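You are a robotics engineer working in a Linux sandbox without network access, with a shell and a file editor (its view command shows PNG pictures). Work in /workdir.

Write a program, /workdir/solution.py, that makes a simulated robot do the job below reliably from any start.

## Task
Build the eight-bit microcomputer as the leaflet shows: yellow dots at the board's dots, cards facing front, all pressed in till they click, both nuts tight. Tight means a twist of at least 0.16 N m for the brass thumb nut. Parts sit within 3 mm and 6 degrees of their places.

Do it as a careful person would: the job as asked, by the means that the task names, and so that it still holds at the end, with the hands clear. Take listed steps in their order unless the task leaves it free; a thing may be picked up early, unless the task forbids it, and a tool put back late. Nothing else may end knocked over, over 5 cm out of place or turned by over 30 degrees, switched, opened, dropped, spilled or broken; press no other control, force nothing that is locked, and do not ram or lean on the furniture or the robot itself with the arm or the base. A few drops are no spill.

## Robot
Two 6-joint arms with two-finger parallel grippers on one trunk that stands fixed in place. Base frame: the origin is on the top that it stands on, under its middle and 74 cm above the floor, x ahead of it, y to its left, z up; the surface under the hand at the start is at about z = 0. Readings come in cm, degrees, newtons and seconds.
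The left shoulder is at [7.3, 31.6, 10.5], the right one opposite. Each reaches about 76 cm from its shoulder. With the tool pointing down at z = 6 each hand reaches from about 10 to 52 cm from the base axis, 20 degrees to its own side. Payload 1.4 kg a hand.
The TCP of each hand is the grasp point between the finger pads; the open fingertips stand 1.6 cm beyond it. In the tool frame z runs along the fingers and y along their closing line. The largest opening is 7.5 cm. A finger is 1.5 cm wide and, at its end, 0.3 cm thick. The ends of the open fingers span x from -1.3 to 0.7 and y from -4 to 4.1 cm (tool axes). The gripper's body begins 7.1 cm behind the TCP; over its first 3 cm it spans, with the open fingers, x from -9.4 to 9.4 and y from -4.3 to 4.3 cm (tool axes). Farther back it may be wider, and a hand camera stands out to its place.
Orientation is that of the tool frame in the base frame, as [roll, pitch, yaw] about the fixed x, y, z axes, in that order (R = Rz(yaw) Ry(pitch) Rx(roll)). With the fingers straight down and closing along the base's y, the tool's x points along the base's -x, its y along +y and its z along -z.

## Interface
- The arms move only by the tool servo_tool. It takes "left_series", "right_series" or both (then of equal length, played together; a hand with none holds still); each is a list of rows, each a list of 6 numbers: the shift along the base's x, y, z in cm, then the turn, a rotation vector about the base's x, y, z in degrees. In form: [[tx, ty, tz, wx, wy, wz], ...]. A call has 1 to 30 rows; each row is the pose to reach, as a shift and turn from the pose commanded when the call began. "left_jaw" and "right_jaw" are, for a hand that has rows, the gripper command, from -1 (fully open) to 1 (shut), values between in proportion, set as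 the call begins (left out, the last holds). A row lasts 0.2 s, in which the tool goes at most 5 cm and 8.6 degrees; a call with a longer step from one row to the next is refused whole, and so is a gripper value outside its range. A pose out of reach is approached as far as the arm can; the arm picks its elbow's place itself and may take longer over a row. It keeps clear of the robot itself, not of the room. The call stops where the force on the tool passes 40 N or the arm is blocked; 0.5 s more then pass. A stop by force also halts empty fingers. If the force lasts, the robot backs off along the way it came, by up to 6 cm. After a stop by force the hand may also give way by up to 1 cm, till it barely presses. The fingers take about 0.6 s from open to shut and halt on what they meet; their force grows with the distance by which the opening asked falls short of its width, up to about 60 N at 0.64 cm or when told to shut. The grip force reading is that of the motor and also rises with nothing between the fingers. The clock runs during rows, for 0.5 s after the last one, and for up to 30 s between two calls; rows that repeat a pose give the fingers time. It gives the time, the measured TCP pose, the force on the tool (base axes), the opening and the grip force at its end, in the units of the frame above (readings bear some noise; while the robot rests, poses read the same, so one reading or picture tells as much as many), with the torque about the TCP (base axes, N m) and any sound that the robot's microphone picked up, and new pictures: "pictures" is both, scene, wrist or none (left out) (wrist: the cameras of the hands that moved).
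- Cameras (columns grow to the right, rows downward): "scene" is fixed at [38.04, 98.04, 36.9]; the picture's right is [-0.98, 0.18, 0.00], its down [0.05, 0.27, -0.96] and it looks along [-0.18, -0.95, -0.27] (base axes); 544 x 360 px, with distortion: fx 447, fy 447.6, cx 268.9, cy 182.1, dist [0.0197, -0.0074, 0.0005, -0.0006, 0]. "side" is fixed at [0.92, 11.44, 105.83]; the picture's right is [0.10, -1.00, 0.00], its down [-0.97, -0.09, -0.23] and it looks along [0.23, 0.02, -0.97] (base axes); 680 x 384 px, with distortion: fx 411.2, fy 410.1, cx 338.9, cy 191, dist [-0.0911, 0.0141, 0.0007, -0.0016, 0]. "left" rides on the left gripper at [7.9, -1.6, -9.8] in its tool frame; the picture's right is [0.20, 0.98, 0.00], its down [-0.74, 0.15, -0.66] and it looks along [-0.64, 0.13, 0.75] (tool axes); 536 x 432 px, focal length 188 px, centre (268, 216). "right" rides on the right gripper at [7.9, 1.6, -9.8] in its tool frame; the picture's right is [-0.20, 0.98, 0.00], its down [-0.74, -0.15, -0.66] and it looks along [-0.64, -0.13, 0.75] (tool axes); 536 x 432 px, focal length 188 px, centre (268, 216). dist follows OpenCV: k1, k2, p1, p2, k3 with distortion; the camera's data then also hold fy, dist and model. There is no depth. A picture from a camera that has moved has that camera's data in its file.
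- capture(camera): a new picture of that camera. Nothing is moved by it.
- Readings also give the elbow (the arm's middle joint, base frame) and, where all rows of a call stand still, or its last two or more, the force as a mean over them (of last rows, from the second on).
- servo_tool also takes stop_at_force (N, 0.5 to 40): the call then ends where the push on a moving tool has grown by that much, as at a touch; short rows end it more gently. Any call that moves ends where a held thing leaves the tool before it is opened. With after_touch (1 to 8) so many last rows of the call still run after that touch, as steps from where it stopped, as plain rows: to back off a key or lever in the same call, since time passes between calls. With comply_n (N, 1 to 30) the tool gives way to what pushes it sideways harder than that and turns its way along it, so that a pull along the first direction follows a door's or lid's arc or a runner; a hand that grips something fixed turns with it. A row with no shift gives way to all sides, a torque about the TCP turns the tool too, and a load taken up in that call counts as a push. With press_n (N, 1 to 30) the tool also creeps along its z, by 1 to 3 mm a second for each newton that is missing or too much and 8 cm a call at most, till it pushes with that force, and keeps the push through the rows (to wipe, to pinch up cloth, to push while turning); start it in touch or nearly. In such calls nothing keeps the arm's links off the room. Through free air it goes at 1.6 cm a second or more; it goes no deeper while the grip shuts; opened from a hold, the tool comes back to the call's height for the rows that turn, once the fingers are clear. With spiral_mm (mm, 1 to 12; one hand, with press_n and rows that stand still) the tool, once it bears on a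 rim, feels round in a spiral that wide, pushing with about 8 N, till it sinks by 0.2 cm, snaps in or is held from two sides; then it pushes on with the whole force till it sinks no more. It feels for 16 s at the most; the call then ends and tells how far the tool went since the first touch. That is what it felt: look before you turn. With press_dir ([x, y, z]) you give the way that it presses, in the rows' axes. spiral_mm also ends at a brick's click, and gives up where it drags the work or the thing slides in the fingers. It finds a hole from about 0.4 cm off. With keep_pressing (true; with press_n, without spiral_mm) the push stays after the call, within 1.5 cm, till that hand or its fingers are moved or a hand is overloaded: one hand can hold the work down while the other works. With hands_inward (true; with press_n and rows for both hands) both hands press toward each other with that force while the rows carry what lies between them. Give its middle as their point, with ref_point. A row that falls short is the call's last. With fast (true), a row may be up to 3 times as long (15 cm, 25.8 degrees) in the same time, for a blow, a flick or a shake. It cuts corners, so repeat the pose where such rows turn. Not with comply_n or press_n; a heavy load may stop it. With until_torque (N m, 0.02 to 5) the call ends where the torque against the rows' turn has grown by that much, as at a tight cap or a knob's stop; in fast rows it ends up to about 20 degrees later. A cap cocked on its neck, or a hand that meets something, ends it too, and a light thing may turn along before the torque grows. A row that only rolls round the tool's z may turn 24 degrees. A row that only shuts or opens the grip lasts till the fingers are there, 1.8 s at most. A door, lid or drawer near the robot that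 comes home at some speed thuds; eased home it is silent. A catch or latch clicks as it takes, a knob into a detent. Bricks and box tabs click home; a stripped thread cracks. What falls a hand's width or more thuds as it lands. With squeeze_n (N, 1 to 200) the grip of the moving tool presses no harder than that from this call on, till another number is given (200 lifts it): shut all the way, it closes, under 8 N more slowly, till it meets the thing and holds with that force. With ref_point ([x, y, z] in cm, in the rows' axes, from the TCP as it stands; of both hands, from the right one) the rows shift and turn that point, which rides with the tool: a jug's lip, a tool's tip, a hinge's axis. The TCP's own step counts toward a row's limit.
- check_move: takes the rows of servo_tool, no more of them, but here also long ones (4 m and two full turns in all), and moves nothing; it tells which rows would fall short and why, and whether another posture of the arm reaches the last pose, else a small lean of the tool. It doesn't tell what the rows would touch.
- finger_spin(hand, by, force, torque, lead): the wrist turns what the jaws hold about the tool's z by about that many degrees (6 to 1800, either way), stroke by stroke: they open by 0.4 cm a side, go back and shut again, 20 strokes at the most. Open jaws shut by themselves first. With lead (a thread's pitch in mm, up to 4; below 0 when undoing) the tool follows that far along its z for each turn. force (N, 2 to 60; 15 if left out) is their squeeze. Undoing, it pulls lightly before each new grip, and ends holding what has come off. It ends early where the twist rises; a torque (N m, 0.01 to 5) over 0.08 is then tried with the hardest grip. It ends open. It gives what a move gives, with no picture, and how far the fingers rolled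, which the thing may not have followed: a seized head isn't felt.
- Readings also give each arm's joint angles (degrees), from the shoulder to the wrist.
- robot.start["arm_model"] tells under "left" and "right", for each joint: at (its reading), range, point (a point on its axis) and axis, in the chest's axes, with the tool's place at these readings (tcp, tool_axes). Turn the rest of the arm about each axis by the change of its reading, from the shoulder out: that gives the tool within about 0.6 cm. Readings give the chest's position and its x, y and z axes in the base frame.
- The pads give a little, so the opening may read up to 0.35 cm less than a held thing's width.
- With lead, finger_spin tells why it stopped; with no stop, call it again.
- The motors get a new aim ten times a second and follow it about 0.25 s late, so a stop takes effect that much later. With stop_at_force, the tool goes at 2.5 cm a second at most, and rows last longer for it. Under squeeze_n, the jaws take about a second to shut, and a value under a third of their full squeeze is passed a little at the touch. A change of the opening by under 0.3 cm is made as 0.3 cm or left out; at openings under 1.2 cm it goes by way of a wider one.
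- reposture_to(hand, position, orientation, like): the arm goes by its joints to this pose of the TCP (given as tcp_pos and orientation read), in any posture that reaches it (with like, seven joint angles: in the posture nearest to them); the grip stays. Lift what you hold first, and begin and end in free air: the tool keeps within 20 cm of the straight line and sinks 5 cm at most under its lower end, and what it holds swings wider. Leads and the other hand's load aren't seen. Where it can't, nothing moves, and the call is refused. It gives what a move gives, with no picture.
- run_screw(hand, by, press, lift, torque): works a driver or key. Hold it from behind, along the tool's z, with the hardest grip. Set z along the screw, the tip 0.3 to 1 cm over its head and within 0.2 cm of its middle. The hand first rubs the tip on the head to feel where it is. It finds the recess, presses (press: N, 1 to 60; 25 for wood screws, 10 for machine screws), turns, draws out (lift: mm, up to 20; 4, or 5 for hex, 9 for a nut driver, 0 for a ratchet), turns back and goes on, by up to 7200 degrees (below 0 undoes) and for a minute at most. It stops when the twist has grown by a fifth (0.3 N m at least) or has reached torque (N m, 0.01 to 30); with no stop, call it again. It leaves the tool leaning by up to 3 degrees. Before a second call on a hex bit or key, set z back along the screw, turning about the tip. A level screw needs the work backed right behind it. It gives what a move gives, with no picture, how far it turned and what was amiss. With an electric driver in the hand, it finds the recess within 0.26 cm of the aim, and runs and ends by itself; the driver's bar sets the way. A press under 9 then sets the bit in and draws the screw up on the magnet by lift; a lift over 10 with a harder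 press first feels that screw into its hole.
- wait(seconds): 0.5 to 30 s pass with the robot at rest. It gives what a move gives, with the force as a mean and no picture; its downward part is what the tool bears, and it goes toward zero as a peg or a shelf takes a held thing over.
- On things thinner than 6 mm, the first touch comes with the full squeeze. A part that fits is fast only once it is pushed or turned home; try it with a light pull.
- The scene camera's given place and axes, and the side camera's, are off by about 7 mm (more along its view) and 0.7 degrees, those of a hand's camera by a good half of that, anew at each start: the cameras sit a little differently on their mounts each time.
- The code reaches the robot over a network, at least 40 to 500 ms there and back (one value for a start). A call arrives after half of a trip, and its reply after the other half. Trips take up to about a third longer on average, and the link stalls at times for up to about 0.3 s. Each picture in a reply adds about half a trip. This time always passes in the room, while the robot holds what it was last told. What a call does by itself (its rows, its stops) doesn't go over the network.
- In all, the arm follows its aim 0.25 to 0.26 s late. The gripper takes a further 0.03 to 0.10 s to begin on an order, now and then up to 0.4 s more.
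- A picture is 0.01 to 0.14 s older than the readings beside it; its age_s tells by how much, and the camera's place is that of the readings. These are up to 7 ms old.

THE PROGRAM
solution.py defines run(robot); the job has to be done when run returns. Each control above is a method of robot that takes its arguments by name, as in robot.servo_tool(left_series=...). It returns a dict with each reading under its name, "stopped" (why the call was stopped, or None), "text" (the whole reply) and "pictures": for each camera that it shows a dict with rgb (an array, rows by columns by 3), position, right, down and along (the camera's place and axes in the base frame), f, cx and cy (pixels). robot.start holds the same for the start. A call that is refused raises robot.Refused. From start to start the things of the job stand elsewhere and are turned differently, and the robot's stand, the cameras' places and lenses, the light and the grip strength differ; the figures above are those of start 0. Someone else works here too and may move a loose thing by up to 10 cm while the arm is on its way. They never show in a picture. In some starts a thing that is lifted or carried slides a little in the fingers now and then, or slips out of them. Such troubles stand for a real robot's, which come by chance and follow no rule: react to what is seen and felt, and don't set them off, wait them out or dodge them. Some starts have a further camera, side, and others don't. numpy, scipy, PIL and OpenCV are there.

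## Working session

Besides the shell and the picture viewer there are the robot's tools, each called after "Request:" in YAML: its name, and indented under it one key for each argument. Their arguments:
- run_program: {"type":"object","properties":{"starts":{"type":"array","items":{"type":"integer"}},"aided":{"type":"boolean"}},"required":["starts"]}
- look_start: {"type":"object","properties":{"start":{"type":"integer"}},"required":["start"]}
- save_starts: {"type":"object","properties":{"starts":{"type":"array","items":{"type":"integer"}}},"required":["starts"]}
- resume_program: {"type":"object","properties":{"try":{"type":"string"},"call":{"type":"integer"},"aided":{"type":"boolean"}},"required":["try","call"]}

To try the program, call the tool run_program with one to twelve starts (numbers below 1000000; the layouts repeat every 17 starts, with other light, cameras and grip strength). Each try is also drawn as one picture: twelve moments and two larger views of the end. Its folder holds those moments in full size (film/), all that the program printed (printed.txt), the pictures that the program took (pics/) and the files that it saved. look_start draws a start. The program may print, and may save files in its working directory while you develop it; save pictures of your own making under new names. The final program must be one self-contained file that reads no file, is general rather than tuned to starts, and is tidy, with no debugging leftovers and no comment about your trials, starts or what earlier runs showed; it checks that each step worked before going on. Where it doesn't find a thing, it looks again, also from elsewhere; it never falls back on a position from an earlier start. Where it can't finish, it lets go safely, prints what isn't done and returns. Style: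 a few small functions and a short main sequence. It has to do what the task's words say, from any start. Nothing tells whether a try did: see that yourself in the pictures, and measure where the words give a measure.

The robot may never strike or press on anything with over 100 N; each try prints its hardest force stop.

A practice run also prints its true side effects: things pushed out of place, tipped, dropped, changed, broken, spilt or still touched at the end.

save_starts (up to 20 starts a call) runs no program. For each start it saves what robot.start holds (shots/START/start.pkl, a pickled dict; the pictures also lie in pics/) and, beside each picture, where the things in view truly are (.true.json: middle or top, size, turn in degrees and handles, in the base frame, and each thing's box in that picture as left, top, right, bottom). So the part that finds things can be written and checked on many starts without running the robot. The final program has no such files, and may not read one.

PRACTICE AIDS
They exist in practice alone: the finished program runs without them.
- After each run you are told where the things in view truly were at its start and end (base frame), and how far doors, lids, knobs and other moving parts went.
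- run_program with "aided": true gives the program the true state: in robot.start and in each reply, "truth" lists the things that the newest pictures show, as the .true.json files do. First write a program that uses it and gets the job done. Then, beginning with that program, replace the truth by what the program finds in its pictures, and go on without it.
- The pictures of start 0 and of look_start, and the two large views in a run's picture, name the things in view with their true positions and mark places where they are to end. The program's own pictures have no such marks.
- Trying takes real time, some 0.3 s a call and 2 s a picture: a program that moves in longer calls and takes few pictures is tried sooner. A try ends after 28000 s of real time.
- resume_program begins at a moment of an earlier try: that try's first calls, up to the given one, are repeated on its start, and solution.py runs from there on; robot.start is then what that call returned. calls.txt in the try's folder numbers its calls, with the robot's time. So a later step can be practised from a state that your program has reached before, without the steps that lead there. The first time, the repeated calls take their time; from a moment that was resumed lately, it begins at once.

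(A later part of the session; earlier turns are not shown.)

```bash
cd /workdir && grep -n "found" runs/029_start93/log.txt | cut -c1-120; grep -n "found\|SETBACK" runs/029_start88/log.txt | cut -c1-120; grep -n -B8 -A3 "SETBACK" runs/029_start95/log.txt | cut -c1-330;  tail -40 runs/029_start92/log.txt | cut -c1-250
```

```text
39:[53]   found processor tray [   2.99   -4.75    0.36 -179.51]
40:[53]   found first memory chip tray [ -3.79   5.08   0.41 179.95]
41:[53]   found second memory chip tray [   3.38   -0.05    0.38 -179.83]
42:[53]   found window chip tray [  3.37   9.94   0.41 178.57]
43:[53]   found timer tray [ -3.78   0.31   0.4  179.44]
44:[53]   found clock tray [  -4.36   -4.86    0.39 -179.67]
45:[53]   found relay tray [ -3.78   9.89   0.41 179.94]
46:[53]   found back nut tray [ 3.57 -9.57  0.41 -0.  ]
47:[53]   found front nut tray [-3.58 -9.55  0.4  -0.  ]
611:[775]   found back nut tray [ 0.86 -4.83  0.4  -0.  ]
37:[52]   found processor tray [   2.97   -4.75    0.38 -179.92]
38:[52]   found first memory chip tray [   3.36   -0.07    0.39 -179.77]
39:[52]   found second memory chip tray [  -3.74    4.77    0.42 -179.83]
40:[52]   found window chip tray [  3.4    9.79   0.41 179.85]
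41:[52]   found timer tray [ -3.76   0.07   0.41 178.91]
42:[52]   found clock tray [  -4.34   -4.89    0.4  -179.6 ]
43:[52]   found relay tray [ -3.77   9.88   0.41 179.6 ]
44:[52]   found back nut tray [-3.58 -9.57  0.4  -0.  ]
45:[52]   found front nut tray [ 3.56 -9.57  0.4   0.  ]
263:[319] SETBACK the timer is not where it should be
267:[325]   found timer tray [   2.16   -0.8     0.39 -177.46]
713:[918] SETBACK the left arm was stopped in row 7 (left hand): the held thing left the tool; the commanded pose is now
731:[1029] SETBACK in recover the board is not to be seen
751:[1147] SETBACK in recover the board is not to be seen
769:[1259] SETBACK in recover the board is not to be seen
789:[1372] SETBACK in recover the board is not to be seen
807:[1485] SETBACK in recover the board is not to be seen
827:[1601] SETBACK in recover the board is not to be seen
436-[592]   !! None ['heard: snap']
437-[592]    push 16 [ 0.7 -0.6 17.9] [ 0.02 -0.   -0.47]
438-[596] FIT yellow card real 1067 cpu 93
439-[597]    hindrance left [ 76.68 -18.58 131.2   69.54  91.7  -27.52] inf left hand would fall short: row 6, 7, 8, 9, 10, 11 (row 6: joint 6 at its end (1 is at the shoulder); short by 2.1 cm and 179.0 degrees; another posture of the arm reaches the last pose)
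440-[598]    hindrance left [ 78.79 -13.7  128.96  71.49  93.81 -25.22] inf left hand would fall short: row 6, 7, 8, 9, 10, 11 (row 6: joint 6 at its end (1 is at the shoulder); short by 2.1 cm and 180.0 degrees; another posture of the arm reaches the last pose)
441-[599]    hindrance left [ 80.56  -8.82 126.74  73.56  95.62 -23.11] inf left hand would fall short: row 6, 7, 8, 9, 10, 11 (row 6: joint 6 at its end (1 is at the shoulder); short by 2.1 cm and 180.0 degrees; another posture of the arm reaches the last pose)
442-[600]    hindrance left [ 82.05  -3.97 124.55  75.73  97.19 -21.15] inf left hand would fall short: row 6, 7, 8, 9, 10, 11 (row 6: joint 6 at its end (1 is at the shoulder); short by 2.1 cm and 180.0 degrees; another posture of the arm reaches the last pose)
443-[601]    hindrance left [ 83.31   0.85 122.4   77.97  98.57 -19.31] inf left hand would fall short: row 6, 7, 8, 9, 10, 11 (row 6: joint 6 at its end (1 is at the shoulder); short by 2.0 cm and 181.0 degrees; another posture of the arm reaches the last pose)
444:[601] SETBACK no arm can bring the yellow card to its place
445-[601]  recover
446-[606]  locate
447-[610]   confirm rack ['0.33/0.39', '0.33/0.39', '0.33/0.39', '0.33/0.39', '0.11/0.10'] [ 19.54  44.97   0.12  -0.47   1.52 -74.9 ]
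[863]    settle 10 [-0.13  0.33  0.  ] [-0.14  0.06 -7.84] bias [-0.27  0.94  0.45 -0.17 -0.44  3.  ]
[864]     see board  w 0.27 q 0.43  [ 0.01 -0.02  0.03  0.04  0.01  0.05]
[864]     held w 0.27 q 0.43 moved 0.00 rel [1.17 0.37 1.37 7.25] true [1.13 0.5  1.2  8.   3.  ]
[874]    settle 10 [-0.13  0.33  0.02] [ 0.07 -0.1  -7.55] bias [-0.12  1.03  0.46 -0.18 -0.34  3.  ]
[875]     see board  w 0.28 q 0.43  [ 0.01  0.01 -0.02 -0.01 -0.03 -0.03]
[875]     held w 0.28 q 0.43 moved 0.00 rel [1.16 0.34 1.44 7.14] true [1.13 0.5  1.3  7.   3.  ]
[885]    settle 10 [-0.12  0.34 -0.01] [ 0.14 -0.02 -7.66] bias [-0.14  0.79  0.51 -0.13 -0.32  3.  ]
[886]     see board  w 0.28 q 0.44  [-0.   -0.02  0.02  0.03 -0.05  0.04]
[886]     held w 0.28 q 0.44 moved 0.00 rel [1.2  0.38 1.38 7.2 ] true [1.22 0.47 1.3  8.   3.  ]
[888]   !! None ["left hand out of reach, approached as far as the arm can: row 7 (row 7: the arm would meet the robot's body; short by 0.6 cm and 1.0 degrees)"]
[888] SETBACK the left arm fell short
[888]  recover
[895]   confirm board ['0.28/0.43', '0.29/0.43', '0.29/0.43', '0.12/0.09', '0.13/0.12'] [30.48 22.78 -0.07  0.23  0.79 17.42]
[895]     see board  w 0.33 q 0.42 1 [ 0.01 -0.01  0.   -0.03 -0.05 -0.01]
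[895] FIT red card real 1764 cpu 121
[895]  insert
[899]     see board  w 0.29 q 0.42 3 [ 0.18 -0.17  0.25 -0.27 -0.65 -0.43]
[899]     held w 0.29 q 0.42 moved 0.00 rel [-0.21 -0.17  3.61  1.81] true [-0.16 -0.11  3.5   2.    2.  ]
[899]  gauge
[902]     see board  w 0.27 q 0.43  [ 0.05  0.12 -0.02  0.12  0.04  0.15]
[902]     held w 0.27 q 0.43 moved 0.00 rel [ 1.16 -0.    2.54  6.67] true [1.15 0.18 2.4  7.   4.  ]
[912]    settle 10 [-0.13  0.28 -0.03] [-0.17  0.07 -7.63] bias [-0.02  0.82  0.44 -0.2  -0.3   3.  ]
[913]     see board  w 0.26 q 0.43  [ 0.03  0.04 -0.01  0.04 -0.01  0.11]
[913]     held w 0.26 q 0.43 moved 0.00 rel [1.14 0.28 1.38 6.98] true [1.1 0.4 1.3 7.  3. ]
[923]    settle 10 [-0.11  0.32 -0.06] [-0.04 -0.08 -7.66] bias [ 0.07  1.01  0.41 -0.22 -0.2   3.  ]
[924]     see board  w 0.27 q 0.43  [ 0.    0.05 -0.01 -0.02  0.03  0.02]
[924]     held w 0.27 q 0.43 moved 0.00 rel [1.19 0.29 1.35 7.14] true [1.22 0.47 1.2  7.   3.  ]
[934]    settle 10 [-0.12  0.28 -0.02] [-0.17  0.08 -7.71] bias [-0.28  0.95  0.36 -0.06 -0.39  3.  ]
[935]     see board  w 0.27 q 0.43  [ 0.01 -0.06  0.03 -0.05 -0.05 -0.01]
[935]     held w 0.27 q 0.43 moved 0.00 rel [1.16 0.35 1.36 7.18] true [1.13 0.5  1.2  8.   3.  ]
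[945]    settle 10 [-0.14  0.31 -0.09] [-0.23 -0.12 -8.  ] bias [-0.06  1.    0.37 -0.2  -0.26  3.  ]
[946]     see board  w 0.28 q 0.43  [-0.    0.03 -0.02  0.06 -0.02  0.02]
[946]     held w 0.28 q 0.43 moved 0.00 rel [1.16 0.32 1.33 7.39] true [1.13 0.5  1.2  8.   3.  ]
[948]   !! None ["left hand out of reach, approached as far as the arm can: row 7 (row 7: the arm would meet the robot's body; short by 0.6 cm and 2.0 degrees)"]
[948] SETBACK the left arm fell short
[948]  withdraw
[950]  set_down
[956]     see rack  w 0.33 q 0.35 3 [ 0.3   0.    0.03 -0.01  0.08 -0.18]
[958]    settle 2 [0.04 0.11 0.02] [-0.08 -0.43  0.12] bias [-0.16 -0.57  0.31  0.05  0.06 -0.21]
[965] END real 1911 cpu 125
```

```bash
cd /workdir && grep -n "FIT red" -A32 runs/029_start92/log.txt | head -60 | cut -c1-260; cat runs/029_start92/printed.txt | tail -20 | cut -c1-400; ls runs/029_start92 runs/029_start92/film
```

```text
425:[505] FIT red card real 912 cpu 87
426-[507]    hindrance left [-48.39 -42.38 147.19  64.25  70.2  114.9 ] 12 left hand would fall short: row 10 (row 10: the arm would meet the robot's body; short by 1.6 cm and 2.0 degrees; another posture of the arm reaches the last pose)
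427-[510]    hindrance left [ 65.06   0.73 114.29  57.74  84.59 -58.29] inf left hand would fall short: row 6, 7, 8, 9, 10, 11 (row 6: joint 6 at its end (1 is at the shoulder); short by 3.6 cm and 169.0 degrees; another posture of the arm reaches the last pos
428-[512]    hindrance left [ 70.     7.02 109.08  63.09  92.61 -53.29] inf left hand would fall short: row 6, 7, 8, 9, 10, 11 (row 6: joint 6 at its end (1 is at the shoulder); short by 3.7 cm and 168.0 degrees; another posture of the arm reaches the last pos
429-[514]    hindrance left [ 62.26  -2.05 116.74  55.42  80.16 -60.81] inf left hand would fall short: row 6, 7, 8, 9, 10, 11 (row 6: joint 6 at its end (1 is at the shoulder); short by 3.6 cm and 168.0 degrees; another posture of the arm reaches the last pos
430-[516]    hindrance left [ 72.13  10.47 106.35  66.1   96.22 -50.77] inf left hand would fall short: row 6, 7, 8, 9, 10, 11 (row 6: joint 6 at its end (1 is at the shoulder); short by 3.7 cm and 169.0 degrees; another posture of the arm reaches the last pos
431-[518]    hindrance left [ 64.8    1.28 113.74  57.35  85.18 -51.56] inf left hand would fall short: row 6, 7, 8, 9, 10, 11 (row 6: joint 6 at its end (1 is at the shoulder); short by 3.7 cm and 176.0 degrees; another posture of the arm reaches the last pos
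432-[519]    hindrance left [ 69.2    8.37 107.53  63.79  92.43 -47.07] inf left hand would fall short: row 6, 7, 8, 9, 10, 11 (row 6: joint 6 at its end (1 is at the shoulder); short by 3.7 cm and 176.0 degrees; another posture of the arm reaches the last pos
433-[520]    hindrance left [ 62.27  -1.97 116.71  54.43  81.12 -53.8 ] inf left hand would fall short: row 6, 7, 8, 9, 10, 11 (row 6: joint 6 at its end (1 is at the shoulder); short by 3.7 cm and 175.0 degrees; another posture of the arm reaches the last pos
434-[521]    hindrance left [ 71.08  12.14 104.32  67.29  95.65 -44.8 ] inf left hand would fall short: row 6, 7, 8, 9, 10, 11 (row 6: joint 6 at its end (1 is at the shoulder); short by 3.7 cm and 176.0 degrees; another posture of the arm reaches the last pos
435-[521]  plan red card left tilt 20 [ 70.94  23.82  92.64  78.32  98.48 -29.66] None 3.9s
436-[526]     see rack  w 0.33 q 0.34 3 [-1.1  -0.38 -0.14 -0.65 -0.13  3.1 ]
437-[526]  grip
438-[528]     see rack  w 0.29 q 0.31  [-0.09 -0.04 -0.1  -0.13  0.08 -0.01]
439-[529]    settle 1 [ 0.05  0.01 -0.02] [ 0.02  0.46 -0.38] bias [-0.   -0.17  0.02  0.29  0.17 -0.19]
440-[530]     see rack  w 0.27 q 0.33  [ 0.02  0.02 -0.    0.11 -0.03 -0.12]
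441-[532]    grip 0.72 58.2
442-[533]  insert
443-[539]     see board  w 0.30 q 0.43 3 [-0.04  0.04  0.33 -0.54 -0.03 -0.27]
444-[539]     held w 0.30 q 0.43 moved 0.00 rel [-0.08 -0.17  3.33  1.27] true [-0.06 -0.13  3.4   2.    1.  ]
445-[539]  gauge
446-[542]     see board  w 0.27 q 0.44  [ 0.04  0.07 -0.03  0.11  0.03  0.12]
447-[542]     held w 0.27 q 0.44 moved 0.00 rel [1.2  0.12 2.5  7.03] true [1.2  0.38 2.6  7.   4.  ]
448-[552]    settle 10 [-0.1   0.43 -0.01] [ 0.04  0.01 -7.89] bias [ 0.17  1.1   0.33 -0.22 -0.25  3.  ]
449-[553]     see board  w 0.28 q 0.43  [-0.    0.03 -0.01  0.07  0.03 -0.  ]
450-[553]     held w 0.28 q 0.43 moved 0.00 rel [1.23 0.42 1.39 7.41] true [1.25 0.57 1.4  8.   3.  ]
451-[563]    settle 10 [-0.2   0.38 -0.03] [ 0.39  0.04 -7.19] bias [-0.33  1.2   0.31 -0.11 -0.37  3.  ]
452-[564]     see board  w 0.27 q 0.44  [ 0.01  0.    0.03 -0.06 -0.02  0.03]
453-[564]     held w 0.27 q 0.44 moved 0.00 rel [1.12 0.42 1.34 6.84] true [1.13 0.5  1.4  7.   2.  ]
454-[574]    settle 10 [-0.09  0.29  0.06] [-0.17 -0.14 -7.98] bias [ 0.21  1.26  0.15 -0.16 -0.07  3.  ]
455-[575]     see board  w 0.27 q 0.42  [ 0.01  0.01 -0.01  0.09 -0.03  0.02]
456-[575]     held w 0.27 q 0.42 moved 0.00 rel [1.19 0.3  1.47 7.4 ] true [1.22 0.47 1.5  8.   3.  ]
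457-[585]    settle 10 [-0.15  0.31 -0.01] [ 0.17  0.12 -7.13] bias [-0.25  1.23  0.35 -0.22 -0.38  3.  ]
--
465:[595] FIT red card real 1085 cpu 94
466-[595]  insert
467-[599]     see board  w 0.28 q 0.41 3 [ 0.17 -0.09  0.26 -0.14 -0.85 -0.36]
468-[599]     held w 0.28 q 0.41 moved 0.00 rel [-0.2  -0.14  3.56  2.19] true [-0.16 -0.11  3.6   2.    2.  ]
469-[599]  gauge
470-[602]     see board  w 0.27 q 0.44  [-0.01 -0.   -0.04  0.09  0.05 -0.06]
471-[602]     held w 0.27 q 0.44 moved 0.00 rel [1.28 0.09 2.48 6.72] true [1.18 0.28 2.5  7.   4.  ]
472-[612]    settle 10 [-0.19  0.33 -0.  ] [ 0.17 -0.18 -7.32] bias [-0.11  1.02  0.37 -0.08 -0.3   3.  ]
473-[613]     see board  w 0.26 q 0.43  [ 0.1   0.13  0.04  0.01 -0.    0.32]
474-[613]     held w 0.26 q 0.43 moved 0.00 rel [1.04 0.27 1.35 6.6 ] true [1.1 0.4 1.4 7.  2. ]
475-[623]    settle 10 [-0.1   0.34  0.02] [-0.02 -0.12 -7.86] bias [ 0.09  0.92  0.38 -0.23 -0.21  3.  ]
476-[624]     see board  w 0.27 q 0.43  [ 0.01  0.02 -0.02 -0.02  0.01 -0.  ]
477-[624]     held w 0.27 q 0.43 moved 0.00 rel [1.2  0.34 1.44 7.36] true [1.22 0.47 1.5  8.   3.  ]
478-[634]    settle 10 [-0.18  0.33 -0.01] [-0.06 -0.09 -7.94] bias [-0.06  0.85  0.47 -0.25 -0.32  3.  ]
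479-[635]     see board  w 0.28 q 0.43  [-0.04  0.02 -0.02  0.11  0.06  0.1 ]
480-[635]     held w 0.28 q 0.43 moved 0.00 rel [1.17 0.36 1.39 7.33] true [1.13 0.5  1.4  8.   3.  ]
481-[645]    settle 10 [-0.12  0.36  0.08] [-0.02 -0.09 -7.62] bias [ 0.06  1.08  0.35 -0.27 -0.2   3.  ]
482-[646]     see board  w 0.26 q 0.43  [ 0.03 -0.02  0.01 -0.06 -0.03 -0.11]
483-[646]     held w 0.26 q 0.43 moved 0.00 rel [1.16 0.39 1.47 7.24] true [1.13 0.5  1.5  8.   3.  ]
484-[648]   !! None ["left hand out of reach, approached as far as the arm can: row 7 (row 7: the arm would meet the robot's body; short by 0.7 cm and 2.0 degrees)"]
485-[648] SETBACK the left arm fell short
486-[648]  recover
487-[655]   confirm board ['0.29/0.43', '0.13/0.12', '0.12/0.10', '0.29/0.44', '0.29/0.43'] [30.49 22.8  -0.03  0.31  0.95 17.37]
488-[655]     see board  w 0.33 q 0.42 1 [ 0.02 -0.01  0.   -0.01 -0.04 -0.01]
489:[655] FIT red card real 1225 cpu 99
490-[655]  insert
Stopped: the left arm fell short. Not fitted: red card, yellow card, blue card, white card, black card, bar, back nut, front nut.
runs/029_start92:
calls.txt
data.pkl
film
film.png
log.txt
pics
printed.txt
solution.py
state_142.pkl
state_190.pkl
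state_251.pkl
state_311.pkl
state_375.pkl
state_434.pkl
state_505.pkl
state_52.pkl
state_595.pkl
state_655.pkl
state_715.pkl
state_775.pkl
state_835.pkl
state_895.pkl

runs/029_start92/film:
00_0s.png
01_57s.png
02_111s.png
03_197s.png
04_305s.png
05_469s.png
06_646s.png
07_890s.png
08_1097s.png
09_1350s.png
10_1579s.png
11_1913s.png
```

```bash
cd /workdir && tail -22 runs/029_start92/calls.txt | cut -c1-200; ls runs/029_start92/pics | tail -3; python3 show.py 029_start92 z=2 956
```

```text
944 1858.6 s servo_tool
945 1861.0 s servo_tool
946 1861.0 s capture
947 1863.0 s servo_tool
948 1865.0 s servo_tool
949 1869.8 s servo_tool
950 1870.5 s reposture_to
951 1876.4 s servo_tool
952 1881.7 s servo_tool
953 1887.1 s servo_tool
954 1892.5 s servo_tool
955 1894.4 s servo_tool
956 1894.5 s capture
957 1897.1 s servo_tool
958 1899.3 s servo_tool
959 1901.6 s servo_tool
960 1903.2 s servo_tool
961 1904.7 s servo_tool
962 1906.3 s servo_tool
963 1907.0 s reposture_to
964 1912.5 s servo_tool
965 1913.2 s servo_tool
987_left.png
998_left.json
998_left.png
```

View /workdir/runs/029_start92/film.png

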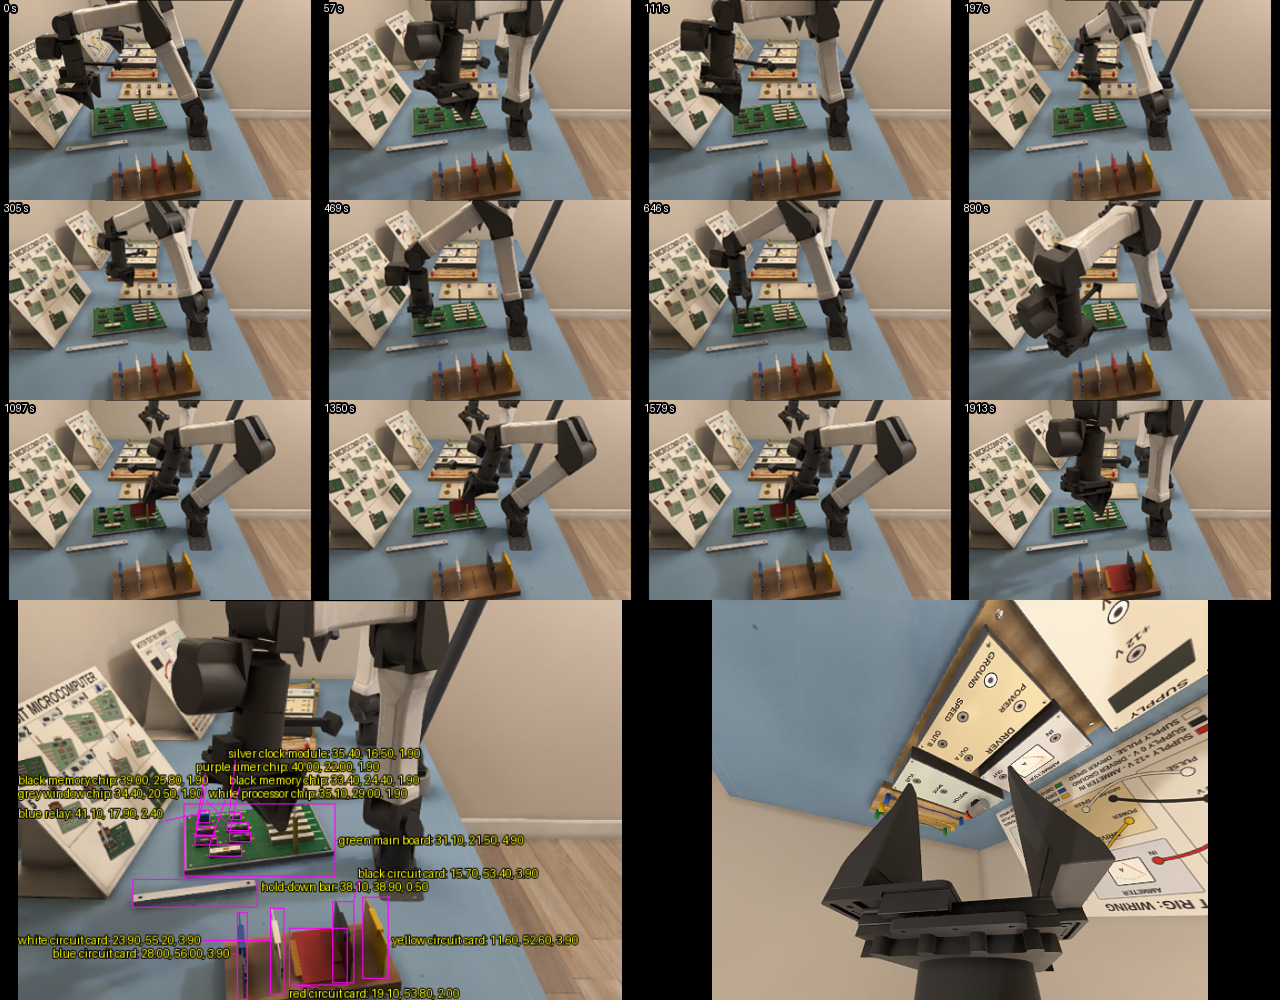

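```bash
cd /workdir && grep -n "FIT yellow" -A62 runs/029_start97/log.txt | grep -v "see board\|see rack\|hindrance" | head -60 | cut -c1-150; cat runs/029_start*/log.txt | grep "settle 1[01]" | grep -v "3\.  \]" | cut -c1-130 | head -40
```

```text
454:[558] FIT yellow card real 1004 cpu 87
455-[560]  plan yellow card left tilt 10 [-18.4    3.52 112.35  58.4   96.56  59.67] None 0.3s
457-[563]  grip
459-[568]    settle 3 [ 0.07 -0.    0.02] [-0.01 -0.1   0.24] bias [-0.12 -0.37  0.03  0.39  0.03 -0.04]
461-[571]    grip 0.7 56.2
462-[572]  insert
464-[575]     held w 0.32 q 0.45 moved 0.00 rel [-0.41 -0.16  3.55  0.12] true [-0.27 -0.22  3.6   0.    0.  ]
465-[575]  gauge
467-[578]     held w 0.27 q 0.43 moved 0.00 rel [1.28 0.01 2.05 0.24] true [ 1.4  -0.04  2.1   0.    0.  ]
468-[579]    settle 1 [0.03 0.04 0.1 ] [-0.05 -0.11  0.15] bias [-0.12 -0.37  0.03  0.39  0.03 -0.04]
470-[580]     held w 0.28 q 0.42 moved 0.00 rel [ 1.25 -0.17  1.49 -0.51] true [ 1.36 -0.23  1.6  -1.    0.  ]
471-[582]    push 10 [ 3.9 -4.4 10.5] [-0.05 -0.02 -0.1 ]
473-[583]     held w 0.30 q 0.46 moved 0.00 rel [ 1.21 -0.18  0.64 -0.56] true [ 1.26 -0.21  0.7  -1.    1.  ]
474-[583]   landed [1.2 0.  0.8] miss [ 0.01 -0.18 -0.16]
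475-[583]   height 0.16
477-[587]     held w 0.32 q 0.47 moved 0.00 rel [ 0.    0.14  1.55 -0.16] true [0.2  0.09 1.5  0.   0.  ]
478-[590]    settle 3 [-0.02 -0.   -0.01] [-0.06  0.01 -0.03] bias [-0.16 -0.02 -0.25  0.52  0.07 -0.15]
480-[591]     held w 0.31 q 0.48 moved 0.00 rel [-0.   -0.05  1.09 -0.04] true [ 0.17 -0.1   1.    0.    0.  ]
481-[593]    push 10 [ 1.1 -0.5  5.5] [-0.08 -0.01 -0.1 ]
483-[594]     held w 0.32 q 0.50 moved 0.00 rel [-0.09 -0.02  0.65 -0.05] true [0.09 0.01 0.5  0.   1.  ]
484-[594]   landed [0.  0.  0.8] miss [-0.09 -0.02 -0.15]
486-[598]     held w 0.31 q 0.48 moved 0.00 rel [ 0.01  0.07  1.67 -0.01] true [0.2  0.09 1.6  0.   0.  ]
487-[602]    settle 4 [-0.05 -0.03  0.04] [ 0.21 -0.09 -0.11] bias [-0.18 -0.35  0.08  0.34  0.09 -0.17]
489-[603]     held w 0.32 q 0.48 moved 0.00 rel [-0.04 -0.05  1.01  0.23] true [ 0.18 -0.    0.9   0.    0.  ]
490-[605]    push 10 [ 0.5 -1.   7.3] [-0.09 -0.05 -0.15]
492-[606]     held w 0.32 q 0.50 moved 0.00 rel [-0.08 -0.03  0.63  0.13] true [0.09 0.01 0.5  0.   1.  ]
493-[606]   landed [0.  0.  0.8] miss [-0.08 -0.03 -0.17]
494-[607]    push 10 [ 4.1 -3.5 11.1] [-0.01 -0.03  0.  ]
495-[608]    push 13 [ 2.7 -1.6 12.2] [-0.02  0.02 -0.05]
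496-[609]    push 16 [ 0.8  0.  14.3] [-0.03  0.02 -0.05]
497-[610]    push 19 [ 1.4 -0.5 17.7] [-0.04  0.02 -0.13]
498-[611]    push 22 [ 0.3  0.2 19.1] [-0.07  0.04 -0.08]
499-[615]  press_top
500-[616]    grip 0.0 43.1
502-[619]    settle 2 [-0.06 -0.05 -0.01] [-0.12  0.22 -0.09] bias [-0.28  0.05 -0.    0.42 -0.   -0.21]
504-[623]    settle 3 [-0.04  0.07 -0.06] [ 0.19  0.29 -0.  ] bias [-0.19 -0.17 -0.04  0.48  0.14 -0.05]
506-[626]    push 10 [ 4.3 -3.8 10.2] [-0.12 -0.06 -0.09]
507-[627]    push 13 [ 3.2 -3.2 12.9] [-0.07 -0.02 -0.1 ]
508-[628]    push 16 [ 2.  -1.6 15.2] [-0.05  0.06 -0.09]
509-[629]    push 19 [ 2.5 -2.3 18.1] [-0.09  0.15 -0.12]
510-[630]    push 22 [ 2.4 -1.8 20.5] [-0.02 -0.03 -0.04]
511-[631]    push 25 [ 1.5 -1.2 23.7] [-0.14  0.09 -0.18]
512-[632]    push 28 [ 0.6 -0.7 26. ] [ 0.01  0.01 -0.03]
513-[634] SETBACK the yellow card did not click
514-[634]  recover
515-[639]  locate
--
519:[641] FIT yellow card real 1124 cpu 94
520-[643]  plan yellow card left tilt 10 [-41.71  33.95  67.43  70.43  94.58  26.93] None 0.8s
522-[646]  grip
524-[658]    settle 10 [-0.15 -0.3   0.9 ] [-0.48 -1.17  0.12] bias [-0.17  3.    2.68  1.92  1.25 -0.47]
526-[669]    settle 10 [-0.34 -0.27  1.02] [ 0.36 -1.45  0.01] bias [ 0.11  3.    3.    2.55  0.78 -0.41]
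528-[680]    settle 10 [-0.18 -0.3   1.04] [ 0.3  -1.47  0.09] bias [ 0.2   3.    2.94  2.71  0.47 -0.18]
530-[683]    grip 0.0 43.0
531-[683] SETBACK the fingers missed the yellow card
532-[683]  recover
533-[688]  locate
535-[690]     see yellow card  w 0.30 q 0.19 [ 0.17 -1.01  0.04  3.5 ]
536-[690]   by_seat True [ 0.17 -1.01  0.44  4.66  0.11  3.5 ]
537:[690] FIT yellow card real 1204 cpu 98
[158]    settle 10 [-0.12 -0.03 -0.05] [ 0.1   0.18 -0.  ] bias [-0.04 -0.64  0.63  0.13 -0.02  0.02]
[392]    settle 10 [2.35 0.28 1.61] [ 4.87 -2.29  1.  ] bias [ 3.    3.    3.    3.   -3.    0.07]
[243]    settle 10 [ 0.01 -0.01  0.07] [-0.03 -0.14 -0.08] bias [-0.22 -0.25  0.05  0.22 -0.07 -0.42]
[382]    settle 10 [ 0.01 -0.02  0.23] [-0.12  0.19 -0.08] bias [-0.15 -0.24  0.05  0.26  0.1  -0.34]
[658]    settle 10 [-0.15 -0.3   0.9 ] [-0.48 -1.17  0.12] bias [-0.17  3.    2.68  1.92  1.25 -0.47]
[669]    settle 10 [-0.34 -0.27  1.02] [ 0.36 -1.45  0.01] bias [ 0.11  3.    3.    2.55  0.78 -0.41]
[680]    settle 10 [-0.18 -0.3   1.04] [ 0.3  -1.47  0.09] bias [ 0.2   3.    2.94  2.71  0.47 -0.18]
[707]    settle 10 [ 0.19 -0.37  0.55] [-0.45 -0.93  0.03] bias [-0.28  2.51  2.31  3.    0.8  -0.86]
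[718]    settle 10 [ 0.47 -0.24  0.72] [-0.8  -1.39  0.36] bias [-0.27  3.    3.    3.    1.3  -0.9 ]
[729]    settle 10 [ 0.56 -0.22  0.71] [-1.12 -1.67  0.24] bias [-0.17  3.    3.    3.    1.19 -0.9 ]
```

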